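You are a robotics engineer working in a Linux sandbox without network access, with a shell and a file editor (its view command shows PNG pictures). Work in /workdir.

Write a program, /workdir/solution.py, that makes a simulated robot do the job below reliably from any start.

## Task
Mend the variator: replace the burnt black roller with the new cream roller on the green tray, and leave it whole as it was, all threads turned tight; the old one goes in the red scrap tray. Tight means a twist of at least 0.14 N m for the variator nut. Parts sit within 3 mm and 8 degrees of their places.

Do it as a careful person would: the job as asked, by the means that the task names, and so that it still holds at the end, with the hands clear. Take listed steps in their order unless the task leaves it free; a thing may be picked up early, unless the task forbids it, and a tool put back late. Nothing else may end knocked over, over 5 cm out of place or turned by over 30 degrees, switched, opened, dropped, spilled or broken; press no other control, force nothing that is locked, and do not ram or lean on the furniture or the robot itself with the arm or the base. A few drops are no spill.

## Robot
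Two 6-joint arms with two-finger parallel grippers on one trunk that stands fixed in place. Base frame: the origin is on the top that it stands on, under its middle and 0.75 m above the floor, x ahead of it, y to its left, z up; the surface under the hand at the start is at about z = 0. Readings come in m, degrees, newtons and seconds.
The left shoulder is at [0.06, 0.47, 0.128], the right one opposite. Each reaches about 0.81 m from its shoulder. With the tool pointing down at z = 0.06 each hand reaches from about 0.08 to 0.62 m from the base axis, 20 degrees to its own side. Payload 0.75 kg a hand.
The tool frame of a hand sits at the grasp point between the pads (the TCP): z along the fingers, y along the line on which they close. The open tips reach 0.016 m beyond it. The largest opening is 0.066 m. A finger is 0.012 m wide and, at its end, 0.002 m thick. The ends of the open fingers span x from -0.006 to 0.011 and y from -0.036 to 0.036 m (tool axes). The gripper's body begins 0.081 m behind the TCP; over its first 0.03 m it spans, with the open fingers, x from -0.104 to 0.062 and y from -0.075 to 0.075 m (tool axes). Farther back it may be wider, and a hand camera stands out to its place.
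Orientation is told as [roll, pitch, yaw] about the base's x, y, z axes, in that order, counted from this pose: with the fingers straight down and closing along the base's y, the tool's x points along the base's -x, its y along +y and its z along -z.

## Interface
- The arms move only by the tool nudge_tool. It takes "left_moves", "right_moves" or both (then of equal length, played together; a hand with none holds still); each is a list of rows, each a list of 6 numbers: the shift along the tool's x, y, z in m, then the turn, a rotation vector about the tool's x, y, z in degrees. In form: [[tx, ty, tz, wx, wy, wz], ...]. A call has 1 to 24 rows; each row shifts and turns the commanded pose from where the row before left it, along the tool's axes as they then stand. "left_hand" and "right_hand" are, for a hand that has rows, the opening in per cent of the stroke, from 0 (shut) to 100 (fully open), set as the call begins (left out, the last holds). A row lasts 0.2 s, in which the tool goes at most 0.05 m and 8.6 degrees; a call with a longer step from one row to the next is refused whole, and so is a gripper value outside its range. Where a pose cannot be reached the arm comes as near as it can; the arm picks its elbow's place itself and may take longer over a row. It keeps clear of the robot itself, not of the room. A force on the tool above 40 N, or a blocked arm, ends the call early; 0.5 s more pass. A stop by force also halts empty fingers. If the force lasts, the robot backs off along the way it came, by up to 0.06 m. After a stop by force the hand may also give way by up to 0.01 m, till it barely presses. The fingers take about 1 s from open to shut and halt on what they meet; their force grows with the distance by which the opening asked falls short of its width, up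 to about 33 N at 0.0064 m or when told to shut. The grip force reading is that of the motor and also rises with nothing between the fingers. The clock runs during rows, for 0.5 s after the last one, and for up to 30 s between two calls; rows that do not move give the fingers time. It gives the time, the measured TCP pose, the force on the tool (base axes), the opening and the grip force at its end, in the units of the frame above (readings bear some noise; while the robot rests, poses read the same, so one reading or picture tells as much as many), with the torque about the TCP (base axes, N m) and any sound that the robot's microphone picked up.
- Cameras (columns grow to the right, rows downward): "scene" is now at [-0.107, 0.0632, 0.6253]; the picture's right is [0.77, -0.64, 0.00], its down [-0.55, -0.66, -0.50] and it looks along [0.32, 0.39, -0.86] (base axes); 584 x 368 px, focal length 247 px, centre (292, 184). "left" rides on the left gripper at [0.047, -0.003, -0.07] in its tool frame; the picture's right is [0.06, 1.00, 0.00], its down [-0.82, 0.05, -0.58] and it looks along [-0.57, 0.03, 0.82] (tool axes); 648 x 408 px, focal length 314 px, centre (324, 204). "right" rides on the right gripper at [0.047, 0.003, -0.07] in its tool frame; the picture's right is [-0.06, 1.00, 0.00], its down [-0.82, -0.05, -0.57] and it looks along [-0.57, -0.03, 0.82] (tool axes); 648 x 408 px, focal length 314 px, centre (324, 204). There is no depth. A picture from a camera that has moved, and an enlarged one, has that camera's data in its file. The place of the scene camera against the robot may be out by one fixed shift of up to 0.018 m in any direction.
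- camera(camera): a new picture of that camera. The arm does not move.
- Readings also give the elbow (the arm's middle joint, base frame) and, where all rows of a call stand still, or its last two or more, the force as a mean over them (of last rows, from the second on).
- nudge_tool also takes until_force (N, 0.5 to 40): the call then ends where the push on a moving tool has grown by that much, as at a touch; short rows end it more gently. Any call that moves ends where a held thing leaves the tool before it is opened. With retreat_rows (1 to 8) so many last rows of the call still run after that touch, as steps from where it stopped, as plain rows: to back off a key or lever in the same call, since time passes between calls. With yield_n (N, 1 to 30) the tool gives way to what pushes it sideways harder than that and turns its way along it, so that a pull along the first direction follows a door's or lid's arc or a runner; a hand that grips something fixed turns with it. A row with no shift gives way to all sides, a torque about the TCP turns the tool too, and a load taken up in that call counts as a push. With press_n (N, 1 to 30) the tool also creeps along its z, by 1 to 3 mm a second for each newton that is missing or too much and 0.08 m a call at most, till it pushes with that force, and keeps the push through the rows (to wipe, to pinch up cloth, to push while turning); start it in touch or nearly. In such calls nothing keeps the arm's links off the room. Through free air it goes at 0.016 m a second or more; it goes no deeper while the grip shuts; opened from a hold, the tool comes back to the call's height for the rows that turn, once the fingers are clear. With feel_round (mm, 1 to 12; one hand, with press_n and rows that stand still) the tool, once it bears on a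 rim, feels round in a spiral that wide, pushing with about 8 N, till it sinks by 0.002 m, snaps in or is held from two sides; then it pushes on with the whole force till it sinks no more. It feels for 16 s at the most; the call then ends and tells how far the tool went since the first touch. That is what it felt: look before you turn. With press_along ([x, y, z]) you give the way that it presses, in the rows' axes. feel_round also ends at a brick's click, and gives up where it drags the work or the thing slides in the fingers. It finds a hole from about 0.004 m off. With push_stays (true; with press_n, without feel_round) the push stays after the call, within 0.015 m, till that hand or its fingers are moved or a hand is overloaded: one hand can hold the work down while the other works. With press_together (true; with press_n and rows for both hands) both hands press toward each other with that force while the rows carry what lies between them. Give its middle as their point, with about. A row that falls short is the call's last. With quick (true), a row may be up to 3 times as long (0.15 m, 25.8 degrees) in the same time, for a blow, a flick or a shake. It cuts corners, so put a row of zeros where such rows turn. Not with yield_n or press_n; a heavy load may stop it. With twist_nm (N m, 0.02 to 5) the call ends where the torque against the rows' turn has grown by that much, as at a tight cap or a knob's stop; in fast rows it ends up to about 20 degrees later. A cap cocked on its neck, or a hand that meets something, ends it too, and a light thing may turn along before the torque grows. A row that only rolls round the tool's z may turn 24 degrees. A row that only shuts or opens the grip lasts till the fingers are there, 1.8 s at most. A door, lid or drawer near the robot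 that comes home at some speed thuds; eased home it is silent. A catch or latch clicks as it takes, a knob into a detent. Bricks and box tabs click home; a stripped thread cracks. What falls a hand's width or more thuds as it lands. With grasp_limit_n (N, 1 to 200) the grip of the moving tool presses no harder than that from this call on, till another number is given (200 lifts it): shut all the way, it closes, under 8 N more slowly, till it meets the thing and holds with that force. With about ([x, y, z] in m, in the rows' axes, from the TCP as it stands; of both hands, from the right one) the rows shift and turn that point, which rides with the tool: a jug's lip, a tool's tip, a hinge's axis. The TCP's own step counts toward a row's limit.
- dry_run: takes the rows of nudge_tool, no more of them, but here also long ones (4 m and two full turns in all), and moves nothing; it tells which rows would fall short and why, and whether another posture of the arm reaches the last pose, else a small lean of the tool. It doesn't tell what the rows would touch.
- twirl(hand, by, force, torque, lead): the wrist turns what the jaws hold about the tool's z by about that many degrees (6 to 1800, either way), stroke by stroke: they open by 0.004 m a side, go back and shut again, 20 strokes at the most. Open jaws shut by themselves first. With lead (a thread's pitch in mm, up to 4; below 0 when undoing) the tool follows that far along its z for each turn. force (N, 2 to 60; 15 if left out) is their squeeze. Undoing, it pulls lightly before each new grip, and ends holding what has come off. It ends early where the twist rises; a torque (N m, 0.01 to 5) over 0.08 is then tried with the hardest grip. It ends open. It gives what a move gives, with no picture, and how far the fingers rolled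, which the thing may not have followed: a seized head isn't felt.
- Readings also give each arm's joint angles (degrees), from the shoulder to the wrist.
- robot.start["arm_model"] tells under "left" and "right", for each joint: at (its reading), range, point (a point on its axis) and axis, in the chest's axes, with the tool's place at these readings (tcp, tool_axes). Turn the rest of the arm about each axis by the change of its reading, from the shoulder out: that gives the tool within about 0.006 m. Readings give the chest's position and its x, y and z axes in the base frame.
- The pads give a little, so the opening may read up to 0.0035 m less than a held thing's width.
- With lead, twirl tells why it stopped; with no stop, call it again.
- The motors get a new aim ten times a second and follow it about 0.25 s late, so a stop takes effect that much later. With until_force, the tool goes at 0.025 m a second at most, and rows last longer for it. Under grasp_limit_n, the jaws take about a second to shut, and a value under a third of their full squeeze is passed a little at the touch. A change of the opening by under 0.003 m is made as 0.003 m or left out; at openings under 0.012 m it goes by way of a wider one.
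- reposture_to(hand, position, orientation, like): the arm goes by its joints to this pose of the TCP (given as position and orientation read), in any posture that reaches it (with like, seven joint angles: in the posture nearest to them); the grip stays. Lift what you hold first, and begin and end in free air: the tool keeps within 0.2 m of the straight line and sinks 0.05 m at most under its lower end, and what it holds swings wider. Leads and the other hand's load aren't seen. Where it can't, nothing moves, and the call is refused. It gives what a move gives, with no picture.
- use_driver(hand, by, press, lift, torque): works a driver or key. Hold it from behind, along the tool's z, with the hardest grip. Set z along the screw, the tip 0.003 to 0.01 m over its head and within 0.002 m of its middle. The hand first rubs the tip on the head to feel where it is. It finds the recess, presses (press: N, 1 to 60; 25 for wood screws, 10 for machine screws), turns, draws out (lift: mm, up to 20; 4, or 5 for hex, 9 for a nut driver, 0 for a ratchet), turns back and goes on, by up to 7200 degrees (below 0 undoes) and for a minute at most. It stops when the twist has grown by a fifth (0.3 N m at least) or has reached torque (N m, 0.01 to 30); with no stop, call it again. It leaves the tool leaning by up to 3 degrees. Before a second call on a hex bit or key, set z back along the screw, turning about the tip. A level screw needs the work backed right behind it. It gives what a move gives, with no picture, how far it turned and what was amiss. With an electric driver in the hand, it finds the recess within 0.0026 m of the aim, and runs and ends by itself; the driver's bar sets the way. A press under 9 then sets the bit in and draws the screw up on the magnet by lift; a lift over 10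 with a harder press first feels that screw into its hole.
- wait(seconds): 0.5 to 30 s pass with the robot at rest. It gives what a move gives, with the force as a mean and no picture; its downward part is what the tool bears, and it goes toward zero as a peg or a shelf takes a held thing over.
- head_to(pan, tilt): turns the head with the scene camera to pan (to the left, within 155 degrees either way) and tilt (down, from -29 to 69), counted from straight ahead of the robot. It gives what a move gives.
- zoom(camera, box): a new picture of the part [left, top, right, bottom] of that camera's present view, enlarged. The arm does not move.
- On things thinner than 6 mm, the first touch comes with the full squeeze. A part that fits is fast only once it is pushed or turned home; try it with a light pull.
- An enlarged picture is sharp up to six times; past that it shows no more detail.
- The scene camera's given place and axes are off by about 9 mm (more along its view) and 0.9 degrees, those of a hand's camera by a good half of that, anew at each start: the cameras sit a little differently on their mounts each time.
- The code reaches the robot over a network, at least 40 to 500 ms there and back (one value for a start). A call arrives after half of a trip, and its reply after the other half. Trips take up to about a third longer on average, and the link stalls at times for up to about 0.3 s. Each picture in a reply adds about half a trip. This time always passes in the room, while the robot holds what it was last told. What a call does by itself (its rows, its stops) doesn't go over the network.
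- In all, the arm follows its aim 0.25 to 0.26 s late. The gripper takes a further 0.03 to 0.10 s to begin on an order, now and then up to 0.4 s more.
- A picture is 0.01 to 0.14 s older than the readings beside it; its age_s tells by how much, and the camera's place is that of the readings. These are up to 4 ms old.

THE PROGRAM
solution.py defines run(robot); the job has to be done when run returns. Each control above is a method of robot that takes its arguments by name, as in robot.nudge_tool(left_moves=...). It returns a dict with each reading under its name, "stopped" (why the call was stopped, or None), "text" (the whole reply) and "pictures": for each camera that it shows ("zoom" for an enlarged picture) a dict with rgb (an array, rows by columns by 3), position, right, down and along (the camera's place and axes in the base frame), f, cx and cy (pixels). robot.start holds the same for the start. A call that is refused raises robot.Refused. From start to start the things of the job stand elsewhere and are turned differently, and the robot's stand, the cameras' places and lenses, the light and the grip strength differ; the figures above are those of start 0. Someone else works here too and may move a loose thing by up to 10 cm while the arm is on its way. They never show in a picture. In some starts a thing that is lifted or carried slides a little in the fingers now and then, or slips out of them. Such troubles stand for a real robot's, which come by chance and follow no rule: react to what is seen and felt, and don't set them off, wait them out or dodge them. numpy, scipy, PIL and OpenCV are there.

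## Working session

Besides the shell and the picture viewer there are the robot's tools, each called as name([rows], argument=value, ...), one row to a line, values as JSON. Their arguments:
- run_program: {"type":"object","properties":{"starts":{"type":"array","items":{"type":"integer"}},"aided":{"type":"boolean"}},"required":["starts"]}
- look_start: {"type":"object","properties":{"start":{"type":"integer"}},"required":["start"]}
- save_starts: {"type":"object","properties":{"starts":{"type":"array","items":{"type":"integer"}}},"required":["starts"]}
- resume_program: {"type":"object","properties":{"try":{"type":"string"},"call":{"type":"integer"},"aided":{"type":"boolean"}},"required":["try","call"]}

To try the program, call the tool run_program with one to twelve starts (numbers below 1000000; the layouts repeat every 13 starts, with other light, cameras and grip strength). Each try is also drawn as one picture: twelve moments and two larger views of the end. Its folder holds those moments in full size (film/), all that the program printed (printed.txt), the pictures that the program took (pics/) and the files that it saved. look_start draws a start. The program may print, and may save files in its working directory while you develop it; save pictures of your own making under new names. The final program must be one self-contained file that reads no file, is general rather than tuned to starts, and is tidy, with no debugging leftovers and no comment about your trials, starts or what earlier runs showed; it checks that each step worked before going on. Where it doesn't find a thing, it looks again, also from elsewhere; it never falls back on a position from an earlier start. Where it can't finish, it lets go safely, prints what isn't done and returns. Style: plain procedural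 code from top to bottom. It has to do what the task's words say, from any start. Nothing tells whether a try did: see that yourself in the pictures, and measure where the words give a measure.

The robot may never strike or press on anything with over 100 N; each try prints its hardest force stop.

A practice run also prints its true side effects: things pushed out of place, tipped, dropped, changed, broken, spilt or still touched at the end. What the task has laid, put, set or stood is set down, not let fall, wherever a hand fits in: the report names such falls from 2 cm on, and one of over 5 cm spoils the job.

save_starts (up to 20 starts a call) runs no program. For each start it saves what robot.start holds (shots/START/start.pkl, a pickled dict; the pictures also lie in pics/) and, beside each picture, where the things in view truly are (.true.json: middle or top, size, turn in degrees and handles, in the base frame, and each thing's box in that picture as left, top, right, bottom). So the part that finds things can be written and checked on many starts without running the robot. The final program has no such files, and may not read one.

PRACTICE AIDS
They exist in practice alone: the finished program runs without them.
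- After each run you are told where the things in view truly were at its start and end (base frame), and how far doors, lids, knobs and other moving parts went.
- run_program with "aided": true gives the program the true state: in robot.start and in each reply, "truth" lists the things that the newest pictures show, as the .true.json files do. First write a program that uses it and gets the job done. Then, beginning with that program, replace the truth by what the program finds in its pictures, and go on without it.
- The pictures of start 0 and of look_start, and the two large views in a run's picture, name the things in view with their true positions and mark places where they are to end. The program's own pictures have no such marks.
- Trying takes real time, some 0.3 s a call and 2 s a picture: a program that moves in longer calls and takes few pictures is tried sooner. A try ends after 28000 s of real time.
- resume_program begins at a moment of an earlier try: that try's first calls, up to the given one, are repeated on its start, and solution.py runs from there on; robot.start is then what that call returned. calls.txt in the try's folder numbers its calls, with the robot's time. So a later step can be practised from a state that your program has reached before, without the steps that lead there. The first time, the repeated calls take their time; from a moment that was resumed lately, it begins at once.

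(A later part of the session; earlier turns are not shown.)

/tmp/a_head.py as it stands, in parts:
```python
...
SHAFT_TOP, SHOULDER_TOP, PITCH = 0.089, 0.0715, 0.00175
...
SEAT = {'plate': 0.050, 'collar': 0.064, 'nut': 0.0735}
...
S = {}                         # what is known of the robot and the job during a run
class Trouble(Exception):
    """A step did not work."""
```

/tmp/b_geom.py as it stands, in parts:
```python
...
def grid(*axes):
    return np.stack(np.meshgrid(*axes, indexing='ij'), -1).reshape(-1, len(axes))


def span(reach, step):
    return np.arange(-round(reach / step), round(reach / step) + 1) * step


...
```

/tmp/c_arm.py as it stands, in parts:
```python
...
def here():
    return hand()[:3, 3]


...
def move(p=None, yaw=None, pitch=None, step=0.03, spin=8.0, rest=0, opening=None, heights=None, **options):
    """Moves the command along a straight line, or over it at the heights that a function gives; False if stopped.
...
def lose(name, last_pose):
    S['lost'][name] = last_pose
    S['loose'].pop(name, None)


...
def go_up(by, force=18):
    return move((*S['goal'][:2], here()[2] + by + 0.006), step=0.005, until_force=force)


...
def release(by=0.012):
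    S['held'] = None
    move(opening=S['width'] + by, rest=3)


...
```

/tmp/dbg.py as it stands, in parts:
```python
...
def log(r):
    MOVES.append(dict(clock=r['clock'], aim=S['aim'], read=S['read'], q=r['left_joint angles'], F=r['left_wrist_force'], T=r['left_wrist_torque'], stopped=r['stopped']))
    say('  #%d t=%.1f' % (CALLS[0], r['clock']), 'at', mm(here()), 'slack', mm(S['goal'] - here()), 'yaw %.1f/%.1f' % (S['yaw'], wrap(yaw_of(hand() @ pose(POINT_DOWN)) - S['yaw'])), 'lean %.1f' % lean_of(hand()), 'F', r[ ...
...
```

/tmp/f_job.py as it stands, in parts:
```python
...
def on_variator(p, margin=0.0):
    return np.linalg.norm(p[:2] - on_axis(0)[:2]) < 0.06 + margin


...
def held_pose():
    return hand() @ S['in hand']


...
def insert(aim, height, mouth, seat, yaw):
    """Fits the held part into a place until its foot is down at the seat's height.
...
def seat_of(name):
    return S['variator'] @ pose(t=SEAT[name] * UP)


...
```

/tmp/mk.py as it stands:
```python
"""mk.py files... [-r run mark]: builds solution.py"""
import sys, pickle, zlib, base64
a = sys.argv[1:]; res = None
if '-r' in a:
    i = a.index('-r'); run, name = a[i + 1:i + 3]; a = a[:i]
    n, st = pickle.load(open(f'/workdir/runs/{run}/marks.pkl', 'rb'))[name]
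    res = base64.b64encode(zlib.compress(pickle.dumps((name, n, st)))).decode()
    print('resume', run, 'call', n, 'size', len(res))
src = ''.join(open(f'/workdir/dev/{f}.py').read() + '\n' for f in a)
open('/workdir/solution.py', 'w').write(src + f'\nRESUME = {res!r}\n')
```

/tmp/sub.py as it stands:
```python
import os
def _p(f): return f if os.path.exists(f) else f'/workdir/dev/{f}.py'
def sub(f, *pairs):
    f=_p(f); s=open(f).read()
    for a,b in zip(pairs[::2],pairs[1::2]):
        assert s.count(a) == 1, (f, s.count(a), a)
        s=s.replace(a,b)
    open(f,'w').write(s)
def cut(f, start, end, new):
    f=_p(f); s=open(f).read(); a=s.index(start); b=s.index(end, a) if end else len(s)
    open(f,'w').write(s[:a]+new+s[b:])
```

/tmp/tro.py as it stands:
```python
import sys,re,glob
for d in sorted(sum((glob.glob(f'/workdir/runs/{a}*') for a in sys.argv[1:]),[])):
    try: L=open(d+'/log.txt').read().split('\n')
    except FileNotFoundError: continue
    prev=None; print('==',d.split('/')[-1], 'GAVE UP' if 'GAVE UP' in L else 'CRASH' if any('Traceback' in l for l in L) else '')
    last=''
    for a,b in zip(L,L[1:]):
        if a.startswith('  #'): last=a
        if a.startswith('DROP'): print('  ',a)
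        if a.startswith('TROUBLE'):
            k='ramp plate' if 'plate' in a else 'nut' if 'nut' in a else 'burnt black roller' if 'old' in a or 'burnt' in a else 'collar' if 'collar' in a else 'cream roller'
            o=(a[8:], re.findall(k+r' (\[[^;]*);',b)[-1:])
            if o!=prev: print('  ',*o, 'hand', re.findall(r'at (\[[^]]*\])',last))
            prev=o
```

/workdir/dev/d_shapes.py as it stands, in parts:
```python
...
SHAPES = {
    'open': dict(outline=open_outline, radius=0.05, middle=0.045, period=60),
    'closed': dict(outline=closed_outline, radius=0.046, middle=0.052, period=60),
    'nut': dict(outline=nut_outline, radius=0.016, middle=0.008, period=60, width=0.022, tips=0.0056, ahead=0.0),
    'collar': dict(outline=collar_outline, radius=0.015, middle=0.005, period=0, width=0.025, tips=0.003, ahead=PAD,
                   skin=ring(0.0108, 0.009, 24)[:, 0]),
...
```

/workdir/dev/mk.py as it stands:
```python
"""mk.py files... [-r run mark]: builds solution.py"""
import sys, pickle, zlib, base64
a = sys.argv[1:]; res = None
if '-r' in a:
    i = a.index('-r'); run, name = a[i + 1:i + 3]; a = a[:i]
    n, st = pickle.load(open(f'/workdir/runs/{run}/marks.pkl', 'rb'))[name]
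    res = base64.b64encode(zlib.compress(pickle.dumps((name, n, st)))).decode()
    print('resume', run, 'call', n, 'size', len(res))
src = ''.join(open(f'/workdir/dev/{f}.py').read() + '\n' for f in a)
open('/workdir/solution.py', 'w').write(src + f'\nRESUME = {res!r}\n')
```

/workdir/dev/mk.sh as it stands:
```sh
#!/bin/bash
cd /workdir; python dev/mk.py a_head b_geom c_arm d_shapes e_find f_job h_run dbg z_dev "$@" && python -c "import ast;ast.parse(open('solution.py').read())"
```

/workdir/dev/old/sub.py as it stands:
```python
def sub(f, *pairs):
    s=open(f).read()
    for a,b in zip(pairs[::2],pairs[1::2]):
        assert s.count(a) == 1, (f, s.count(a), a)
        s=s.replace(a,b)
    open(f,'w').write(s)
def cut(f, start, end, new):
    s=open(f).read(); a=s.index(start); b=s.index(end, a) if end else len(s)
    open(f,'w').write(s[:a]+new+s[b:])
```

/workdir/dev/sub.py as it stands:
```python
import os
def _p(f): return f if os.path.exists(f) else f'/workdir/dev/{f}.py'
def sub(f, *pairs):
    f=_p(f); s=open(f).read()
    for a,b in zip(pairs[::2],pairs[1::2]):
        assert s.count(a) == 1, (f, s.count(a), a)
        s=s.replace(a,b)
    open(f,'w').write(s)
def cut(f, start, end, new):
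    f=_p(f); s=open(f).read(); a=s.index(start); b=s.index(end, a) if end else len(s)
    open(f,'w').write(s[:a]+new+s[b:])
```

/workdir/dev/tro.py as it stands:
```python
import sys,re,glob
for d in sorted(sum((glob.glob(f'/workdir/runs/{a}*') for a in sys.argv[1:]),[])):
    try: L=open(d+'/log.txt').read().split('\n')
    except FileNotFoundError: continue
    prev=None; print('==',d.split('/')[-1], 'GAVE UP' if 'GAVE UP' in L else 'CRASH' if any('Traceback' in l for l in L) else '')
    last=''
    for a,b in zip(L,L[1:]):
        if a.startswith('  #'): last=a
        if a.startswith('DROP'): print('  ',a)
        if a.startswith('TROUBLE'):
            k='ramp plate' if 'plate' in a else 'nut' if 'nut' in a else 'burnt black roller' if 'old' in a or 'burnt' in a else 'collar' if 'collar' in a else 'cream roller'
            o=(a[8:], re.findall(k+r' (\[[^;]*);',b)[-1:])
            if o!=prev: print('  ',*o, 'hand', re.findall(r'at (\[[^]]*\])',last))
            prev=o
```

```bash
cd /workdir && dev/L 056_start118 230 | grep -v CANDIDATE | grep -v "^PIC" | grep -v "^FIT.*q 0.[0-3]" | sed 's/cream roller[^;]*; //g' > /tmp/l.txt; n=$(grep -n "TROUBLE" /tmp/l.txt | head -1 | cut -d: -f1); sed -n "$((n-32)),$((n+75))p" /tmp/l.txt
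```

```text
#88 t=130.4 at [304.4,313.3,103.0] sl [0.6,-0.1,0.8] y135.3/-0.4 l0.4 F [0.5,0.1,1.3] Tz 0.0 w 0.036 0.1
#89 t=131.3 at [302.4,314.4,116.1] sl [2.6,-1.2,9.7] y135.3/-0.3 l1.8 F [0.4,-0.7,-1.8] Tz 0.0 w 0.036 0.1
#90 t=135.0 at [302.6,314.9,118.9] sl [2.4,-1.7,6.9] y-164.7/0.1 l1.5 F [1.9,-1.9,-0.1] Tz 0.0 w 0.036 0.0
FIT closed [304.6,313.2,-0.1] off [-0.0,-0.1,-0.1] y-23.0 l0.0 q 0.83
NUT [0.0,-0.1,83.9] 84.0 size 0.982 aside [0.0] y-15.2 q 0.78
TRUTH pulley [305.0,310.0,45.0] -86.0 0; nut [305.0,310.0,91.0] -138.0 0;
#92 t=136.3 at [304.4,313.8,115.5] sl [0.6,-0.6,0.1] y-165.2/0.2 l0.3 F [1.2,-0.8,0.9] Tz 0.01 w 0.036 0.0
#93 t=137.2 at [305.2,313.5,110.4] sl [-0.1,-0.7,0.3] y-165.2/0.2 l0.3 F [0.6,1.1,1.8] Tz -0.03 w 0.036 0.2
#94 t=138.2 at [304.7,313.6,108.2] sl [0.1,-1.1,0.1] y-165.2/0.2 l0.3 F [-0.1,-0.3,2.1] Tz -0.01 w 0.036 0.1
#95 t=139.1 at [305.8,313.1,105.6] sl [-1.1,-0.8,0.7] y-165.2/0.2 l0.3 F [1.0,0.2,2.5] Tz 0.0 w 0.036 0.1
#96 t=141.2 at [305.7,313.1,105.4] sl [-1.0,-0.8,0.9] y-165.2/-0.3 l0.3 F [-0.1,1.0,6.8] Tz -0.02 w 0.0211 33.2
#97 t=144.8 at [304.7,312.4,105.4] sl [0.0,-0.1,0.9] y135.4/-0.7 l0.3 F [0.7,-0.1,5.1] Tz -0.01 w 0.0211 33.1
TURNED 300.62251538872647 85.4
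#98 t=146.4 at [305.4,312.3,110.6] sl [-0.7,-0.0,-4.3] y135.4/-0.5 l0.3 F [0.4,-0.6,1.5] Tz 0.0 w 0.0211 32.9 stopped in row 4 UF
AFRESH
#99 t=147.3 at [304.5,312.7,108.8] sl [0.9,-0.4,1.8] y134.9/0.0 l0.4 F [1.9,-0.2,1.7] Tz -0.03 w 0.0211 32.9
#100 t=148.9 at [304.4,312.7,108.6] sl [1.0,-0.4,2.0] y134.9/-0.1 l0.4 F [-0.6,-0.5,0.8] Tz -0.02 w 0.036 0.1
#101 t=149.8 at [303.1,315.1,122.8] sl [2.3,-2.8,9.8] y134.9/0.0 l1.6 F [-0.3,-0.3,-2.6] Tz -0.01 w 0.036 0.1
#102 t=153.5 at [303.0,314.1,125.0] sl [2.4,-1.8,7.6] y-165.1/0.5 l1.3 F [0.1,-0.6,-0.9] Tz -0.01 w 0.036 0.0
FIT closed [304.8,313.3,0.2] off [0.1,0.1,0.2] y-23.1 l0.1 q 0.85
NUT [0.0,0.0,84.2] 84.1 size 0.984 aside [0.0] y-15.0 q 0.77
TRUTH pulley [305.0,310.0,45.0] -86.0 0; nut [305.0,310.0,91.0] 162.0 0;
#104 t=154.8 at [304.1,313.4,115.8] sl [1.3,-1.1,-0.2] y-165.0/0.2 l0.4 F [0.5,-0.6,1.3] Tz 0.04 w 0.036 0.0
#105 t=155.9 at [304.8,312.4,110.5] sl [0.9,-0.3,0.1] y-165.0/0.1 l0.4 F [1.0,0.4,2.3] Tz 0.0 w 0.036 0.2
#106 t=156.8 at [304.2,313.0,107.9] sl [1.4,-0.4,0.2] y-165.0/0.1 l0.4 F [-0.3,-1.1,1.6] Tz 0.02 w 0.036 0.0
#107 t=157.8 at [304.4,312.6,105.8] sl [1.5,0.2,0.3] y-165.0/-0.0 l0.4 F [0.4,-0.9,1.5] Tz 0.02 w 0.036 0.1
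#108 t=159.9 at [304.4,312.8,105.5] sl [1.5,-0.0,0.6] y-165.0/-0.1 l0.4 F [-0.3,0.6,7.0] Tz -0.03 w 0.0211 32.7
#109 t=162.2 at [312.2,327.5,104.5] sl [-6.3,-14.7,1.6] y-165.0/101.5 l1.6 F [0.0,1.7,0.0] Tz 0.04 w 0.0 25.8 stopped in row 6 (left hand): the held thing left the tool; the commanded pose is now the measured one
AFRESH
#110 t=163.1 at [311.5,328.1,103.6] sl [0.7,-0.6,0.9] y-63.5/-0.1 l0.7 F [0.6,0.0,2.1] Tz -0.03 w 0.0 25.5
TURNED 101.51719059408026 84.6
#111 t=164.6 at [308.7,329.6,111.6] sl [3.5,-2.1,10.0] y-63.5/-0.2 l2.0 F [-0.3,0.2,-2.7] Tz 0.01 w 0.0 25.9
TROUBLE take off the nut the nut slipped out of the fingers
TRUTH pulley [305.0,310.0,45.0] -85.0 0; ramp plate [305.0,310.0,57.0] -85.0 0; spacer collar [305.0,310.0,69.0] -85.0 0; nut [305.0,310.0,91.0] 133.0 0;
MARK take off the nut!0 113
#114 t=166.9 at [309.3,329.3,112.5] sl [2.9,-1.8,9.1] y-63.5/-0.2 l1.8 F [0.7,0.2,-2.6] Tz -0.01 w 0.0079 0.0
#115 t=168.4 at [309.2,329.1,130.5] sl [3.0,-1.6,10.5] y-63.5/-0.2 l1.8 F [0.8,0.0,-3.1] Tz 0.01 w 0.0079 0.2
#116 t=170.8 at [300.4,317.5,169.9] sl [0.9,-2.4,10.1] y-122.7/0.5 l1.9 F [0.4,-0.7,-3.7] Tz 0.0 w 0.0658 0.1
FIT nut [304.5,312.7,83.9] off [-0.1,-0.5,-1.6] y15.2 l1.1 q 0.74
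MATCH nut nut [304.5,312.8,83.9] y15 margin 0.19
#130 t=184.2 at [300.8,316.1,173.5] sl [0.5,-1.0,6.5] y-44.7/-0.6 l1.3 F [0.8,-0.8,0.3] Tz 0.01 w 0.0658 0.0
#131 t=185.7 at [304.1,313.4,145.3] sl [0.4,-0.6,-0.3] y-14.8/-0.2 l0.4 F [0.2,-0.6,2.1] Tz 0.02 w 0.0658 0.0
FIT nut [303.9,313.0,84.6] off [-0.6,0.2,0.7] y15.0 l0.4 q 0.77
FOUND nut nut [303.9,313.0,84.6] y15 margin 0.22
TRUTH pulley [305.0,310.0,45.0] -85.0 0; ramp plate [305.0,310.0,57.0] -85.0 0; spacer collar [305.0,310.0,69.0] -85.0 0; nut [305.0,310.0,91.0] 133.0 0;
#133 t=187.2 at [302.8,313.9,125.2] sl [1.1,-0.9,-0.2] y-15.0/-0.0 l0.3 F [-0.1,0.1,1.0] Tz -0.01 w 0.0338 0.1
FIT nut [304.2,313.7,84.2] off [0.3,0.6,-0.3] y15.1 l0.3 q 0.85
#135 t=188.9 at [303.0,314.1,123.0] sl [1.2,-0.5,0.8] y-14.9/-0.1 l0.3 F [-0.2,-1.3,2.4] Tz 0.0 w 0.0278 0.1
FIT nut [304.0,313.5,84.5] off [-0.1,-0.1,0.3] y15.1 l0.4 q 0.77
#137 t=190.5 at [303.7,313.7,115.6] sl [1.1,-0.5,-0.3] y-14.9/-0.2 l0.3 F [0.2,-0.9,2.1] Tz 0.01 w 0.0278 0.1
#138 t=191.4 at [304.2,313.6,110.5] sl [0.9,-0.5,0.1] y-14.9/-0.1 l0.3 F [-0.7,-0.9,1.3] Tz 0.0 w 0.0278 0.1
#139 t=192.4 at [304.3,314.1,108.2] sl [0.6,-1.1,0.1] y-14.9/-0.1 l0.4 F [0.7,-0.1,1.5] Tz 0.0 w 0.0278 0.0
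#140 t=193.3 at [305.0,314.1,106.5] sl [-0.2,-1.6,-0.2] y-14.9/-0.1 l0.4 F [0.5,-0.2,2.2] Tz -0.03 w 0.0278 0.1
#141 t=195.4 at [304.2,313.1,105.7] sl [0.6,-0.6,0.6] y-14.9/-0.1 l0.3 F [0.9,-0.4,8.0] Tz -0.01 w 0.0211 33.2
TRUTH pulley [305.0,310.0,45.0] -85.0 0; ramp plate [305.0,310.0,57.0] -85.0 0; spacer collar [305.0,310.0,69.0] -85.0 0; nut [305.0,310.0,91.0] 132.0 0;
#142 t=196.9 at [299.1,316.1,106.3] sl [5.7,-3.6,0.0] y-14.9/-0.1 l2.1 F [-6.1,5.1,8.4] Tz -0.03 w 0.0211 33.0 stopped in row 4 UF
AFRESH
#143 t=197.9 at [298.9,316.4,106.2] sl [0.2,-0.3,0.1] y-15.0/-0.0 l0.7 F [0.4,0.7,11.0] Tz -0.01 w 0.0211 32.8
TROUBLE take off the nut the nut is stuck
TRUTH pulley [299.0,314.0,45.0] -85.0 0; ramp plate [299.0,314.0,57.0] -85.0 0; spacer collar [299.0,314.0,69.0] -85.0 0; nut [299.0,314.0,91.0] 132.0 0;
MARK take off the nut!1 145
#146 t=200.2 at [291.9,321.3,108.3] sl [7.2,-5.2,-2.0] y-15.0/0.1 l3.2 F [-7.8,5.8,11.8] Tz -0.01 w 0.0209 32.6 stopped in row 5 UF
AFRESH
#147 t=201.2 at [291.6,321.7,108.0] sl [0.3,-0.4,0.3] y-14.9/-0.0 l1.0 F [-1.4,0.5,10.1] Tz -0.02 w 0.0209 32.4
#148 t=202.3 at [288.1,323.2,126.4] sl [3.8,-1.9,-18.1] y-14.9/-0.1 l1.5 F [0.1,-0.7,-3.3] Tz 0.01 w 0.0 25.5 stopped in row 1 (left hand): the held thing left the tool; the commanded pose is now the measured one
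AFRESH
#149 t=203.3 at [286.9,323.8,121.9] sl [1.2,-0.6,4.5] y-15.0/-0.1 l1.3 F [2.4,-1.5,-0.3] Tz 0.0 w 0.0 25.9
TROUBLE take off the nut the nut slipped out of the fingers
TRUTH pulley [287.0,323.0,45.0] -84.0 0; ramp plate [287.0,323.0,57.0] -84.0 0; spacer collar [287.0,323.0,69.0] -83.0 0; nut [287.0,323.0,91.0] 133.0 0;
MARK take off the nut!2 151
#152 t=205.8 at [286.6,324.0,121.8] sl [1.5,-0.8,4.6] y-15.0/-0.1 l1.3 F [1.4,-1.1,-0.2] Tz 0.03 w 0.0079 0.1
#153 t=207.1 at [284.9,325.0,131.6] sl [3.2,-1.8,9.4] y-15.0/-0.1 l1.8 F [0.6,-0.5,-2.6] Tz 0.0 w 0.0079 0.1
#154 t=208.8 at [284.7,325.0,133.0] sl [3.4,-1.8,8.0] y-92.8/0.6 l1.6 F [0.6,0.1,-2.2] Tz 0.04 w 0.0079 0.2
#155 t=210.3 at [283.7,325.8,169.6] sl [2.6,-1.4,10.4] y-122.8/0.3 l1.7 F [0.4,-0.3,-1.9] Tz -0.01 w 0.066 0.0
FIT nut [284.1,318.6,48.6] off [4.4,2.8,-3.4] y15.9 l3.3 q 0.46
FIT nut [199.6,319.7,8.8] off [-2.1,1.9,8.8] y93.0 l0.5 q 0.47
FIT nut [364.1,324.2,-0.5] off [0.4,0.4,-0.5] y92.6 l1.3 q 0.62
MATCH nut nut on its side [364.0,323.9,-0.5] y93 margin 0.19
#169 t=225.1 at [284.3,325.6,172.7] sl [2.0,-1.2,7.3] y55.5/-0.3 l1.3 F [1.1,-0.4,0.0] Tz -0.02 w 0.066 0.3
#170 t=226.8 at [360.2,326.7,139.9] sl [3.8,-2.8,5.1] y92.6/-0.4 l1.2 F [-2.8,1.2,-0.8] Tz -0.03 w 0.066 0.0
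FOUND nut nut on its side [362.1,321.8,-7.9] y92 margin -0.31
TRUTH pulley [287.0,323.0,45.0] -84.0 0; ramp plate [287.0,323.0,57.0] -84.0 0; spacer collar [287.0,323.0,69.0] -83.0 0; nut [287.0,323.0,91.0] 133.0 0;
MATCH nut nut on its side [199.7,319.6,8.8] y93 margin 0.04
#172 t=229.4 at [202.0,319.2,143.4] sl [-2.3,0.4,1.6] y93.0/-0.1 l0.4 F [0.9,-2.0,0.0] Tz 0.0 w 0.066 0.2
FOUND nut nut on its side [209.0,312.3,14.5] y89 margin -0.26
TRUTH pulley [287.0,323.0,45.0] -84.0 0; ramp plate [287.0,323.0,57.0] -84.0 0; spacer collar [287.0,323.0,69.0] -83.0 0; nut [287.0,323.0,91.0] 133.0 0;
MATCH nut nut [283.7,318.4,48.6] y16 margin -0.11
#174 t=231.8 at [285.5,325.4,174.3] sl [0.8,-1.0,5.7] y57.2/0.3 l0.7 F [-2.8,1.6,-1.5] Tz 0.01 w 0.066 0.1
FIT nut [353.4,304.1,51.3] off [-2.1,0.7,-0.7] y-87.5 l2.0 q 0.43
MATCH nut nut on a corner [353.4,303.6,51.3] y-88 margin -0.00
#188 t=246.2 at [285.9,324.5,176.0] sl [0.4,-0.1,4.0] y-60.7/0.5 l0.9 F [0.3,-0.2,-0.2] Tz -0.02 w 0.066 0.0
#189 t=247.7 at [347.7,306.2,139.9] sl [5.7,-2.6,5.1] y-87.5/0.2 l1.1 F [-3.0,0.8,-1.0] Tz 0.02 w 0.066 0.1
FOUND nut nut on a corner [357.3,314.0,47.8] y-104 margin -0.32
TRUTH pulley [287.0,323.0,45.0] -84.0 0; ramp plate [287.0,323.0,57.0] -84.0 0; spacer collar [287.0,323.0,69.0] -83.0 0; nut [287.0,323.0,91.0] 133.0 0;
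MATCH nut nut on its side [367.6,309.6,3.4] y-87 margin -0.10
MATCH nut nut [289.8,332.8,45.7] y15 margin -0.16
#191 t=250.1 at [251.7,368.6,177.0] sl [-1.7,1.4,3.0] y-117.8/0.2 l0.4 F [1.0,-1.4,-0.5] Tz -0.02 w 0.066 0.1
FIT nut [308.2,385.2,4.7] off [0.5,2.6,4.7] y75.4 l3.6 q 0.40
MATCH nut nut on a corner [308.4,385.9,4.6] y75 margin -0.05
MATCH nut nut on a corner [294.3,388.3,-2.2] y83 margin -0.09
MATCH nut nut on its side [209.3,320.5,-6.2] y92 margin -0.13
#205 t=263.5 at [249.1,369.9,176.2] sl [0.9,0.1,3.8] y32.2/-0.5 l0.8 F [-0.6,-0.6,1.0] Tz 0.0 w 0.066 0.1
#206 t=265.3 at [345.1,371.3,175.2] sl [4.9,-1.3,4.8] y71.0/-0.2 l1.1 F [-2.7,0.7,-0.5] Tz 0.03 w 0.066 0.0
FIT nut [442.6,321.0,-6.0] off [3.5,-0.3,-6.0] y92.6 l0.2 q 0.57
FIT nut [454.0,321.2,-11.0] off [-5.1,-2.1,-11.0] y92.6 l0.2 q 0.52
MATCH nut nut on a corner [442.6,320.9,-6.0] y93 margin 0.14
#220 t=278.3 at [438.4,324.1,139.7] sl [4.2,-3.2,5.3] y92.6/-0.0 l1.2 F [-2.5,1.3,-0.4] Tz -0.02 w 0.066 0.0
FOUND nut nut on a corner [448.3,315.7,-10.9] y93 margin -0.26
```

```bash
cd /workdir && dev/L 056_start112 230 "DROP nut" | grep -v CANDIDATE | grep -v "^PIC" | grep -v "^FIT.*q 0.[0-3]" | sed 's/cream roller[^;]*; //g' | head -60
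```

```text
DROP nut [142.4,312.6,94.3] axis [142.7,312.4,0.0]
TRUTH pulley [138.0,310.0,45.0] -72.0 0; ramp plate [138.0,310.0,57.0] -72.0 0; spacer collar [138.0,310.0,69.0] -76.0 0; nut [138.0,310.0,91.0] -175.0 0; burnt black roller [327.0,152.0,14.0] -1.0 90;
#502 t=714.3 at [143.3,311.2,113.3] sl [0.1,-0.6,1.0] y97.6/0.0 l0.4 F [-0.5,0.1,0.7] Tz 0.03 w 0.0 23.3
TROUBLE screw on the nut the nut slipped out of the fingers
TRUTH pulley [138.0,310.0,45.0] -72.0 0; ramp plate [138.0,310.0,57.0] -72.0 0; spacer collar [138.0,310.0,69.0] -76.0 0; nut [138.0,310.0,91.0] -175.0 0; burnt black roller [327.0,152.0,14.0] -1.0 90;
MARK screw on the nut!0 504
#505 t=717.1 at [143.2,311.4,113.0] sl [0.2,-0.8,1.3] y97.6/0.0 l0.5 F [0.7,-1.1,0.6] Tz 0.01 w 0.008 0.2
#506 t=719.2 at [142.0,313.1,135.5] sl [1.4,-2.5,5.5] y97.6/0.0 l1.1 F [-0.2,0.1,-1.8] Tz -0.04 w 0.008 0.1
#507 t=722.4 at [141.3,313.8,137.0] sl [2.1,-3.2,4.0] y-122.4/0.3 l1.0 F [-0.2,1.7,-0.6] Tz 0.0 w 0.008 0.0
#508 t=724.1 at [141.3,314.6,173.5] sl [1.9,-2.1,6.5] y-152.2/0.4 l1.1 F [0.5,-0.2,-1.3] Tz -0.01 w 0.0659 0.0
FIT nut [142.9,312.2,84.3] off [-0.7,-1.2,-3.2] y8.2 l0.6 q 0.73
FIT nut [38.0,314.3,2.3] off [0.7,-0.3,2.3] y92.9 l1.9 q 0.48
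MATCH nut nut [142.9,312.3,84.3] y8 margin 0.18
#522 t=742.1 at [142.0,313.0,145.1] sl [0.9,-0.7,-0.1] y-81.8/-0.3 l0.2 F [0.1,0.5,1.2] Tz 0.01 w 0.0659 0.1
FIT nut [143.0,312.7,84.9] off [0.1,0.3,0.7] y7.8 l0.4 q 0.78
FOUND nut nut [143.0,312.7,84.9] y8 margin 0.23
TRUTH pulley [138.0,310.0,45.0] -72.0 0; ramp plate [138.0,310.0,57.0] -72.0 0; spacer collar [138.0,310.0,69.0] -76.0 0; nut [138.0,310.0,91.0] -175.0 0; burnt black roller [327.0,152.0,14.0] -1.0 90;
#524 t=744.5 at [142.5,313.2,124.2] sl [0.5,-0.5,0.8] y-82.2/0.3 l0.2 F [-0.1,-0.1,2.1] Tz 0.05 w 0.034 0.0
FIT nut [142.7,312.6,85.1] off [-0.3,-0.1,0.1] y7.8 l0.5 q 0.81
#526 t=747.1 at [142.2,313.7,123.5] sl [0.5,-1.1,1.2] y-82.2/0.1 l0.4 F [0.2,-1.5,1.0] Tz -0.01 w 0.028 0.1
FIT nut [142.8,311.8,83.3] off [0.1,-0.8,-1.7] y7.6 l0.5 q 0.68
#528 t=749.0 at [142.7,312.5,114.9] sl [0.5,-1.0,0.5] y-82.2/0.0 l0.1 F [0.3,-0.4,1.8] Tz 0.01 w 0.028 0.1
#529 t=750.1 at [142.0,312.3,109.8] sl [1.3,-1.2,0.6] y-82.2/0.1 l0.1 F [0.2,-0.2,1.8] Tz -0.03 w 0.028 0.0
#530 t=751.1 at [141.9,312.6,108.2] sl [1.9,-1.8,-0.2] y-82.2/0.1 l0.2 F [-0.4,-0.7,0.4] Tz -0.01 w 0.028 0.0
#531 t=752.2 at [143.0,311.1,105.9] sl [1.4,-0.7,0.1] y-82.2/0.1 l0.1 F [-0.3,-0.2,1.6] Tz 0.06 w 0.028 0.0
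#532 t=753.3 at [143.4,311.2,105.4] sl [0.9,-0.4,-0.3] y-82.2/0.1 l0.1 F [0.0,-0.3,2.1] Tz 0.0 w 0.028 0.0
#533 t=755.3 at [142.9,311.1,105.0] sl [1.4,-0.3,0.1] y-82.2/0.1 l0.3 F [-2.8,1.1,6.7] Tz -0.01 w 0.021 29.8
TRUTH pulley [138.0,310.0,45.0] -72.0 0; ramp plate [138.0,310.0,57.0] -72.0 0; spacer collar [138.0,310.0,69.0] -76.0 0; nut [138.0,310.0,91.0] -174.0 0; burnt black roller [327.0,152.0,14.0] -1.0 90;
#534 t=756.9 at [142.6,311.8,109.1] sl [1.7,-1.0,-4.0] y-82.2/0.0 l0.6 F [-1.6,1.4,6.5] Tz 0.0 w 0.0211 30.0 stopped in row 4 UF
AFRESH
#535 t=758.0 at [141.8,312.8,107.8] sl [0.8,-1.0,1.3] y-82.2/-0.0 l0.8 F [0.6,-1.6,0.9] Tz -0.05 w 0.0211 30.0
TROUBLE screw on the nut the nut is stuck
TRUTH pulley [137.0,312.0,45.0] -73.0 0; ramp plate [137.0,312.0,57.0] -73.0 0; spacer collar [137.0,312.0,69.0] -77.0 0; nut [137.0,312.0,94.0] -174.0 1; burnt black roller [327.0,152.0,14.0] -1.0 90;
MARK screw on the nut!1 537
#538 t=761.2 at [141.1,314.7,135.2] sl [1.5,-2.9,5.8] y-82.2/0.2 l1.3 F [0.0,0.7,-1.8] Tz -0.01 w 0.0211 30.0
#539 t=764.3 at [320.3,408.9,315.1] sl [0.1,0.9,5.0] y0.0/-0.5 l0.9 F [-1.0,0.6,-2.6] Tz 0.03 w 0.021 30.2
TRAY green 0.83 [176.0,116.0,4.0]
TRAY red 0.68 [328.0,166.0,4.0]
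STAND 0.19 [121.0,319.0,0.0]
#541 t=770.2 at [256.8,274.6,62.9] sl [3.2,-4.6,4.1] y-45.0/0.5 l0.7 F [-1.4,1.5,-0.3] Tz 0.02 w 0.021 29.9
#542 t=771.3 at [260.2,270.7,45.8] sl [0.3,-1.3,0.9] y-45.0/-0.0 l0.3 F [1.3,-0.6,1.9] Tz -0.02 w 0.021 30.1
#543 t=772.8 at [259.7,269.9,34.6] sl [1.0,-1.4,1.5] y-45.0/-0.1 l0.4 F [0.0,-1.3,1.8] Tz -0.03 w 0.021 29.6
#544 t=774.0 at [260.3,269.0,29.9] sl [1.0,-0.8,1.3] y-45.0/-0.1 l0.5 F [0.8,0.5,1.4] Tz 0.01 w 0.021 30.4
#545 t=775.0 at [260.0,269.4,28.1] sl [1.4,-1.0,0.4] y-45.0/-0.1 l0.4 F [0.4,-0.2,1.3] Tz 0.0 w 0.021 30.1
#546 t=776.1 at [260.2,269.2,26.2] sl [1.5,-0.8,0.3] y-45.0/-0.1 l0.4 F [-0.1,-0.3,1.8] Tz -0.02 w 0.021 30.1
#547 t=777.1 at [260.0,269.4,24.3] sl [2.0,-0.8,0.7] y-45.0/-0.1 l0.4 F [0.0,-0.5,1.1] Tz 0.03 w 0.021 30.0
#548 t=778.2 at [259.8,269.3,23.3] sl [2.2,-0.7,0.2] y-45.0/-0.1 l0.4 F [0.5,-0.2,1.4] Tz 0.0 w 0.021 29.5
#549 t=779.2 at [259.4,269.7,21.7] sl [2.6,-1.1,0.3] y-45.0/-0.1 l0.4 F [-0.4,0.0,1.6] Tz 0.0 w 0.021 30.2
#550 t=780.3 at [259.1,269.7,20.3] sl [2.9,-1.1,0.2] y-45.0/-0.1 l0.6 F [-0.5,0.2,3.7] Tz -0.01 w 0.021 30.2
#551 t=781.4 at [259.3,269.4,20.2] sl [2.7,-0.8,-1.2] y-45.0/-0.1 l0.5 F [-2.2,2.4,10.3] Tz -0.02 w 0.021 30.2
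#552 t=783.6 at [260.1,269.1,20.1] sl [1.9,-0.5,-1.1] y-45.0/-0.1 l0.3 F [0.6,-1.2,0.3] Tz 0.04 w 0.033 0.0
#553 t=785.1 at [257.4,273.2,50.5] sl [4.6,-4.6,8.5] y-45.0/0.0 l1.7 F [0.1,0.2,-2.9] Tz -0.04 w 0.033 0.0
FIT nut [259.2,271.5,0.5] off [0.5,1.4,0.5] y45.3 l0.6 q 0.75
TRUTH pulley [137.0,312.0,45.0] -73.0 0; ramp plate [137.0,312.0,57.0] -73.0 0; spacer collar [137.0,312.0,69.0] -77.0 0; nut [257.0,269.0,7.0] -137.0 0; burnt black roller [327.0,152.0,14.0] -1.0 90;
#555 t=787.4 at [258.8,271.9,126.7] sl [3.2,-3.3,8.3] y-45.0/0.0 l1.7 F [0.4,-0.2,-2.1] Tz 0.01 w 0.033 0.0
#556 t=789.3 at [258.9,271.5,128.3] sl [3.1,-2.9,6.7] y-122.4/0.4 l1.6 F [1.2,-1.0,-1.4] Tz 0.0 w 0.033 0.0
#557 t=790.9 at [192.5,338.8,187.2] sl [-0.4,-0.2,2.8] y-152.3/0.8 l0.5 F [1.9,-1.3,0.7] Tz 0.01 w 0.0659 0.1
FIT closed [141.7,311.7,0.1] off [-0.8,-1.0,0.1] y-10.6 l0.4 q 0.95
#559 t=793.2 at [141.2,314.1,135.1] sl [0.2,-1.2,-0.1] y-170.1/0.1 l0.5 F [-0.2,0.4,1.3] Tz -0.02 w 0.0659 0.1
FIT closed [141.4,314.7,-0.0] off [0.1,1.8,-0.0] y-10.8 l0.0 q 0.91
```

```bash
cd /workdir && python - <<'EOF'
import glob,re
n=0
for d in sorted(glob.glob('runs/0[3-5]*')):
    try: L=open(d+'/log.txt').read().split('\n')
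    except: continue
    for i,l in enumerate(L):
        if l.startswith('TURNED') and float(l.split()[2])>84.2:
            n+=1
            a,b=L[i-1],L[i+1]
            g=lambda s:(re.findall(r'at \[([^]]*)\]',s)+[''])[0]+' F '+(re.findall(r'F \[([^]]*)\]',s)+[''])[0]
            if 'stopped' in b: print(d[5:],l,'|',g(a),'->',g(b),b[b.index('stopped'):][:40])
print(n)
EOF
grep -h "TROUBLE" runs/0[3-5]*/log.txt | sort | uniq -c | sort -rn | head -40
```

```text
034_start38 TURNED 301.01016529951767 84.3 | 200.6, 306.5, 105.1 F -4.3, 3.6, 14.6 -> 196.4, 306.7, 105.2 F -4.4, 2.3, 2.4 stopped in row 3 (left hand): the force 
034_start43 TURNED 300.9194746332249 84.3 | 252.2, 335.2, 105.2 F -0.5, 2.5, 11.1 -> 252.1, 335.2, 105.5 F 3.7, -1.8, -6.4 stopped in row 3 (left hand): the force 
034_start44 TURNED 300.6065477728111 84.3 | 221.3, 304.7, 105.1 F 0.3, -0.7, 5.6 -> 220.5, 305.3, 106.0 F 1.7, -4.0, -6.6 stopped in row 4 (left hand): the force 
056_start118 TURNED 300.62251538872647 85.4 | 304.7, 312.4, 105.4 F 0.7, -0.1, 5.1 -> 305.4, 312.3, 110.6 F 0.4, -0.6, 1.5 stopped in row 4 (left hand): the force 
78
     38 TROUBLE fit the new roller the new roller slipped out of the fingers
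     32 TROUBLE put the burnt roller in the scrap tray the old roller slipped out of the fingers
     24 TROUBLE put on the ramp plate the plate slipped out of the fingers
     22 TROUBLE take off the ramp plate the plate slipped out of the fingers
     21 TROUBLE take off the collar the collar slipped out of the fingers
     20 TROUBLE take off the nut the nut is not where it was
     20 TROUBLE fit the new roller the new roller is not where it was
     15 TROUBLE put the burnt roller in the scrap tray the red tray is not where it was
     14 TROUBLE take off the nut the fingers met something above the nut
     13 TROUBLE take off the nut the nut slipped out of the fingers
     13 TROUBLE put on the ramp plate the plate is not where it was
     12 TROUBLE put on the ramp plate the plate is nowhere to be seen
     10 TROUBLE take off the ramp plate the plate is nowhere to be seen
     10 TROUBLE screw on the nut the nut slipped out of the fingers
      9 TROUBLE take off the nut the nut is nowhere to be seen
      9 TROUBLE put the burnt roller in the scrap tray the old roller is not where it was
      8 TROUBLE fit the new roller the fingers did not close on the new roller
      7 TROUBLE put the burnt roller in the scrap tray the old roller is nowhere to be seen
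      7 TROUBLE put on the ramp plate it found no way there; nothing moved
      7 TROUBLE put on the collar the collar slipped out of the fingers
      7 TROUBLE fit the new roller the new roller is nowhere to be seen
      6 TROUBLE take off the nut something is above the nut
      4 TROUBLE screw on the nut the fingers met something above the nut
      4 TROUBLE put the burnt roller in the scrap tray the fingers met something above the old roller
      3 TROUBLE fit the new roller the fingers met something above the new roller
      2 TROUBLE put on the ramp plate the fingers did not close on the plate
      2 TROUBLE fit the new roller the arm was stopped on its way
      1 TROUBLE take off the nut the nut is stuck
      1 TROUBLE screw on the nut the nut is stuck
      1 TROUBLE screw on the nut the nut is not where it was
      1 TROUBLE put the burnt roller in the scrap tray something is in the way of the old roller
      1 TROUBLE put on the ramp plate the plate is not made out between the fingers
      1 TROUBLE put on the collar the collar is not where it was
      1 TROUBLE fit the new roller the variator is not where it was
```

```bash
cd /workdir && cat > /tmp/ed.py <<'EOF'
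import sys; sys.path.insert(0,'/workdir/dev')
from sub import sub, cut
sub('f_job', """    if not go_up(height - held_pose()[2, 3]):
        raise Trouble(f"the {S['held']} is stuck")
""", """    name, start = S['held'], here()[2]
    while not go_up(height - held_pose()[2, 3]):
        if here()[2] < start + GIVE:
            lose(name, held_pose())
            release()
            raise Trouble(f'the {name} is stuck')
        start = here()[2]
""",
"""            if go_up(0.012, 10) and here()[2] > start + 0.006:
""", """            go_up(0.012, 10)
            if here()[2] > start + GIVE:
""",
"""        raise Trouble('the nut is not seen on the shaft')
""", """        miss_nut('the nut is not seen on the shaft')
""",
"""def see_nut(pic, foot, spread):""", """def miss_nut(why):
    S['off'].add('nut')
    lose('nut', seat_of('nut'))
    raise Trouble(why)


def see_nut(pic, foot, spread):""",
"""        move(lower, yaw + by, spin=spin, **options)
    return S['yaw'] - yaw
""", """        move(lower, yaw + by, spin=spin, **options)
    if S['width'] < SHAPES['nut']['width'] - 0.006:
        miss_nut('the nut slipped out of the fingers')
    return S['yaw'] - yaw
""",
"grid(*axis[:, None] + span(0.002, 0.001), np.arange(SEAT[name], SHAFT_TOP, 0.002))", "grid(*axis[:, None] + span(0.008, step), np.arange(SEAT[name], SHAFT_TOP, 0.002))")
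sub('a_head', "CLEAR = 0.135 ", "GIVE = 0.0022                  # how far the hand can rise while it holds a part that is fast\nCLEAR = 0.135 ")
sub('h_run', """        if name != 'plate' and on_variator(p, 0.04) and not on_variator(p):
""", """        if name == 'nut' and on_variator(p, -0.045) and p[2] < SHAFT_TOP - 0.002:
            S['off'].remove(name)
            del S['loose'][name]
        elif name != 'plate' and on_variator(p, 0.04) and not on_variator(p):
""",
'''    """After a trouble: empties the hand, finds what is lost or has moved, and clears strays off the variator."""''',
'''    """After a trouble: empties the hand, finds what is lost or has moved, and clears strays off the variator.

    A nut that is found on the shaft may have caught the thread, so it counts as being on."""''')
EOF
python /tmp/ed.py; dev/mk.sh -r 056_start118 'take off the nut!0'
```

```text
resume 056_start118 call 113 size 189652
```

resume_program(try="056_start118", call=113, aided=true)

```text
start 118: the program ran to its end; ended at 653 s after 387 calls; force stops 0; side effects: none; picture: runs/057_start118/film.png
truly, at the start (base frame, m): variator pulley on its stand middle [0.305, 0.31, 0.045], turned -86.0 degrees; cream roller middle [0.207, 0.102, 0.014], turned 156.0 degrees; ramp plate middle [0.305, 0.31, 0.057], turned -86.0 degrees; spacer collar middle [0.305, 0.31, 0.069], turned -86.0 degrees; variator nut middle [0.305, 0.31, 0.08], turned -86.0 degrees; scrap top [0.359, 0.154, 0.004], turned -173.0 degrees; clutch pressure plate middle [0.49, -0.328, 0.017], turned -80.0 degrees; cardboard scrap middle [0.53, -0.541, 0.001], turned -90.0 degrees; blue flat screwdriver middle [0.545, -0.361, 0.009], turned 93.0 degrees; worn brake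 shoe middle [0.475, -0.31, 0.013], turned 38.0 degrees; emery stick middle [0.394, -0.27, 0.003], turned 8.0 degrees; gear lever middle [0.629, -0.365, 0.026], turned -88.0 degrees; primary gear middle [0.666, -0.446, 0.059], turned -12.0 degrees; starter motor middle [0.661, -0.363, 0.036], turned -117.0 degrees; clutch plate middle [0.618, -0.29, 0.039], turned -72.0 degrees; float bowl middle [0.425, -0.187, 0.018], turned -120.0 degrees
truly, at the end (base frame, m): variator pulley on its stand middle [0.305, 0.31, 0.045], turned -85.0 degrees; cream roller middle [0.334, 0.331, 0.04], turned 35.0 degrees; ramp plate middle [0.305, 0.31, 0.057], turned -85.0 degrees; spacer collar middle [0.305, 0.31, 0.069], turned -91.0 degrees; variator nut middle [0.305, 0.31, 0.08], turned 34.0 degrees; burnt black roller middle [0.353, 0.153, 0.014], turned -2.0 degrees; scrap top [0.359, 0.154, 0.004], turned -173.0 degrees; clutch pressure plate middle [0.49, -0.328, 0.017], turned -80.0 degrees; cardboard scrap middle [0.53, -0.541, 0.001], turned -90.0 degrees; blue flat screwdriver middle [0.545, -0.361, 0.009], turned 93.0 degrees; worn brake shoe middle [0.475, -0.31, 0.013], turned 38.0 degrees; emery stick middle [0.394, -0.27, 0.003], turned 8.0 degrees; gear lever middle [0.629, -0.365, 0.026], turned -88.0 degrees; primary gear middle [0.666, -0.446, 0.059], turned -12.0 degrees; starter motor middle [0.661, -0.363, 0.036], turned -117.0 degrees; clutch plate middle [0.618, -0.29, 0.039], turned -72.0 degrees
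truly, parts that move: choke lever turns from 0 (shut) to 45 (open) degrees: -0 at the start, -0 to -0 on the way, -0 at the end; fuel tap lever turns from 0 (shut) to 90 (open) degrees: 0 at the start, 0 to 0 on the way, 0 at the end
DONE
```

```bash
cd /workdir && python dev/tro.py 057; dev/L 057_start118 200 | grep -v CANDIDATE | grep -v "^PIC" | grep -v "^FIT.*q 0.[0-3]" | sed 's/cream roller[^;]*; //g' | sed -n 5,42p; dev/mk.sh -r 056_start112 'screw on the nut!0'
```

```text
== 057_start118 
#117 t=170.3 at [309.0,329.3,130.7] sl [3.2,-1.8,10.3] y-63.5/-0.2 l1.8 F [0.0,0.5,-2.7] Tz -0.04 w 0.0079 0.0
#118 t=172.6 at [299.6,317.3,170.0] sl [1.7,-2.2,10.0] y-122.7/0.2 l1.9 F [0.4,-0.8,-3.1] Tz -0.01 w 0.0658 0.1
FIT nut [304.4,312.6,84.1] off [-0.2,-0.5,-1.4] y15.2 l1.1 q 0.73
MATCH nut nut [304.4,312.8,84.1] y15 margin 0.18
#132 t=187.4 at [301.2,316.3,173.6] sl [0.1,-1.2,6.4] y-44.8/-0.4 l1.2 F [1.2,-0.2,-0.4] Tz -0.01 w 0.0658 0.0
#133 t=189.0 at [303.4,313.9,144.7] sl [1.0,-1.1,0.3] y-14.8/-0.3 l0.3 F [0.6,-0.7,1.7] Tz -0.01 w 0.0658 0.0
FIT nut [304.2,313.5,83.6] off [-0.2,0.7,-0.5] y15.2 l1.6 q 0.67
FOUND nut nut [304.5,313.4,83.6] y15 margin 0.12
TRUTH pulley [305.0,310.0,45.0] -85.0 0; ramp plate [305.0,310.0,57.0] -85.0 0; spacer collar [305.0,310.0,69.0] -85.0 0; nut [305.0,310.0,91.0] 133.0 0;
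AFRESH
#136 t=192.7 at [303.4,313.7,143.0] sl [1.0,-0.9,2.0] y-137.8/0.3 l0.5 F [0.8,-1.4,0.7] Tz -0.02 w 0.0658 0.1
#137 t=194.2 at [303.8,313.8,133.7] sl [0.8,-0.6,1.3] y-167.7/0.2 l0.4 F [0.3,-0.3,2.2] Tz -0.01 w 0.0358 0.2
#138 t=195.2 at [303.5,314.0,133.2] sl [1.1,-0.8,1.8] y-167.7/-0.2 l0.6 F [0.1,0.0,2.2] Tz 0.01 w 0.0358 0.1
#139 t=196.1 at [304.1,313.5,124.4] sl [0.5,-0.3,0.6] y-167.7/-0.2 l0.4 F [0.4,-0.8,1.6] Tz -0.01 w 0.0358 0.1
FIT closed [304.2,312.5,-0.1] off [-0.5,-0.6,-0.1] y-22.3 l0.1 q 0.85
FIT closed [304.1,313.1,0.1] off [-0.1,0.4,0.1] y-22.3 l0.0 q 0.85
NUT [0.0,0.3,84.1] 83.7 size 0.987 aside [0.2] y-44.7 q 0.82
TRUTH pulley [305.0,310.0,45.0] -85.0 0; nut [305.0,310.0,91.0] 133.0 0;
#142 t=198.8 at [304.0,314.2,113.4] sl [0.6,-1.0,1.9] y-134.7/-0.1 l0.3 F [1.4,0.6,0.8] Tz 0.02 w 0.0358 0.0
#143 t=199.7 at [304.1,313.1,110.2] sl [0.6,-0.7,1.0] y-134.7/-0.1 l0.2 F [0.4,-0.4,1.7] Tz 0.03 w 0.0358 0.0
#144 t=200.6 at [304.2,312.7,108.2] sl [0.6,-0.4,0.5] y-134.7/-0.1 l0.2 F [0.2,-0.1,2.3] Tz 0.01 w 0.0358 0.0
#145 t=201.6 at [304.1,312.9,106.7] sl [0.7,-0.5,0.0] y-134.7/-0.1 l0.2 F [1.0,0.3,1.9] Tz -0.01 w 0.0358 0.0
#146 t=202.5 at [304.0,312.9,104.2] sl [0.8,-0.4,1.1] y-134.7/-0.1 l0.5 F [-0.3,-0.9,1.8] Tz 0.03 w 0.0358 0.1
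#147 t=204.4 at [304.2,312.8,104.0] sl [0.6,-0.3,1.3] y-134.7/-0.1 l0.4 F [-0.8,0.4,5.2] Tz -0.01 w 0.0211 33.1
#148 t=207.9 at [304.5,313.0,104.1] sl [0.3,-0.5,1.2] y135.2/-0.2 l0.4 F [1.0,-0.7,7.3] Tz 0.03 w 0.0211 32.5
TURNED 269.96227259081286 85.0
#149 t=209.4 at [301.2,314.6,111.9] sl [3.6,-2.1,10.2] y135.2/0.1 l1.6 F [0.3,0.6,-3.1] Tz -0.01 w 0.0211 32.6
#150 t=210.3 at [301.4,315.0,115.5] sl [3.4,-2.5,10.6] y135.2/0.1 l1.6 F [-0.2,-0.3,-2.9] Tz 0.01 w 0.0211 33.7
FIT nut [300.7,315.4,94.9] off [-0.1,0.3,-1.4] y-134.8 l1.8 q 0.58
IN HAND nut [-0.2,0.3,19.1] -> [-0.1,0.1,20.5] l0.3
TRUTH pulley [305.0,310.0,45.0] -85.0 0; ramp plate [305.0,310.0,57.0] -85.0 0; spacer collar [305.0,310.0,69.0] -85.0 0; nut [301.0,312.0,102.0] 43.0 1;
#152 t=215.6 at [259.5,429.4,67.9] sl [0.5,0.6,2.7] y-11.3/0.1 l0.8 F [2.6,-0.3,-2.0] Tz -0.02 w 0.0211 32.5
#153 t=216.5 at [258.1,430.1,46.0] sl [1.8,-0.2,-0.5] y-11.3/0.1 l0.4 F [1.3,-0.2,1.2] Tz 0.01 w 0.0211 33.1
#154 t=217.8 at [260.4,430.2,34.2] sl [0.6,-0.4,0.1] y-11.3/0.0 l0.4 F [-0.2,-0.8,0.9] Tz -0.01 w 0.0211 32.9
#155 t=218.9 at [260.7,430.4,29.1] sl [0.0,-0.8,-0.1] y-11.3/0.1 l0.4 F [0.4,-0.1,2.1] Tz -0.03 w 0.0211 33.3
#156 t=219.8 at [260.1,430.2,25.9] sl [0.1,-0.9,0.3] y-11.3/0.0 l0.4 F [0.3,0.1,2.0] Tz -0.07 w 0.0211 33.2
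#157 t=220.8 at [260.0,430.1,24.0] sl [0.0,-0.9,0.2] y-11.3/0.0 l0.4 F [1.1,0.0,0.6] Tz -0.01 w 0.0211 33.0
#158 t=221.7 at [259.7,430.2,22.9] sl [0.3,-1.0,-0.2] y-11.3/0.0 l0.4 F [-0.1,-0.2,2.1] Tz -0.03 w 0.0211 33.4
resume 056_start112 call 504 size 138672
```

resume_program(try="056_start112", call=504, aided=true)

```text
start 112: the program ran to its end; ended at 938 s after 131 calls; force stops 0; side effects: none; picture: runs/058_start112/film.png
truly, at the start (base frame, m): variator pulley on its stand middle [0.138, 0.31, 0.045], turned -72.0 degrees; cream roller middle [0.19, 0.104, 0.014], turned 167.0 degrees; ramp plate middle [0.138, 0.31, 0.057], turned -72.0 degrees; variator nut middle [0.138, 0.31, 0.08], turned -72.0 degrees; scrap top [0.334, 0.153, 0.004], turned -82.0 degrees; clutch pressure plate middle [0.49, -0.328, 0.017], turned -80.0 degrees; cardboard scrap middle [0.53, -0.541, 0.001], turned -90.0 degrees; blue flat screwdriver middle [0.545, -0.361, 0.009], turned 93.0 degrees; worn brake shoe middle [0.475, -0.31, 0.013], turned 38.0 degrees; emery stick middle [0.394, -0.27, 0.003], turned 8.0 degrees; gear lever middle [0.629, -0.365, 0.026], turned -88.0 degrees; primary gear middle [0.666, -0.446, 0.059], turned -12.0 degrees; starter motor middle [0.661, -0.363, 0.036], turned -117.0 degrees; green wire middle [0.461, 0.581, 0.078]; clutch plate middle [0.618, -0.29, 0.039], turned -72.0 degrees; float bowl middle [0.425, -0.187, 0.018], turned -120.0 degrees
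truly, at the end (base frame, m): variator pulley on its stand middle [0.138, 0.31, 0.045], turned -72.0 degrees; ramp plate middle [0.138, 0.31, 0.057], turned -72.0 degrees; variator nut middle [0.138, 0.31, 0.08], turned -172.0 degrees; burnt black roller middle [0.327, 0.152, 0.014], turned -1.0 degrees; scrap top [0.334, 0.152, 0.004], turned -82.0 degrees; clutch pressure plate middle [0.49, -0.328, 0.017], turned -80.0 degrees; cardboard scrap middle [0.53, -0.541, 0.001], turned -90.0 degrees; blue flat screwdriver middle [0.545, -0.361, 0.009], turned 93.0 degrees; worn brake shoe middle [0.475, -0.31, 0.013], turned 38.0 degrees; emery stick middle [0.394, -0.27, 0.003], turned 8.0 degrees; gear lever middle [0.629, -0.365, 0.026], turned -88.0 degrees; primary gear middle [0.666, -0.446, 0.059], turned -12.0 degrees; green wire middle [0.461, 0.581, 0.078]; starter motor middle [0.661, -0.363, 0.036], turned -117.0 degrees; clutch plate middle [0.618, -0.29, 0.039], turned -72.0 degrees; float bowl middle [0.425, -0.187, 0.018], turned -120.0 degrees
truly, parts that move: choke lever turns from 0 (shut) to 45 (open) degrees: -0 at the start, -0 to -0 on the way, -0 at the end; fuel tap lever turns from 0 (shut) to 90 (open) degrees: 0 at the start, 0 to 0 on the way, 0 at the end
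DONE
```

```bash
cd /workdir && python dev/tro.py 058; dev/L 058_start112 200 | grep -E "^NUT|FOUND|MARK"
```

```text
== 058_start112 
MARK screw on the nut 505
FOUND nut nut [142.6,312.9,84.8] y8 margin 0.24
NUT [-0.3,-0.5,84.9] 83.7 size 0.994 aside [0.2] y7.8 q 0.87
NUT [-0.4,-0.6,83.2] 81.9 size 0.996 aside [0.3] y-19.3 q 0.87
NUT [-0.3,-0.6,81.8] 80.4 size 0.996 aside [0.3] y-19.9 q 0.85
NUT [-0.3,-0.6,80.3] 78.9 size 0.997 aside [0.2] y-19.6 q 0.88
NUT [-0.3,-0.7,78.8] 77.3 size 0.999 aside [0.3] y-19.9 q 0.87
NUT [-0.3,-0.6,77.4] 76.1 size 0.996 aside [0.3] y-19.5 q 0.87
NUT [-0.4,-0.6,75.9] 74.6 size 0.997 aside [0.3] y-19.7 q 0.88
NUT [-0.3,-0.6,74.4] 73.0 size 0.999 aside [0.2] y-19.5 q 0.85
NUT [0.1,-0.0,73.0] 73.1 size 0.986 aside [0.1] y10.0 q 0.67
MARK check the scrap tray 626
MARK back off 632
```

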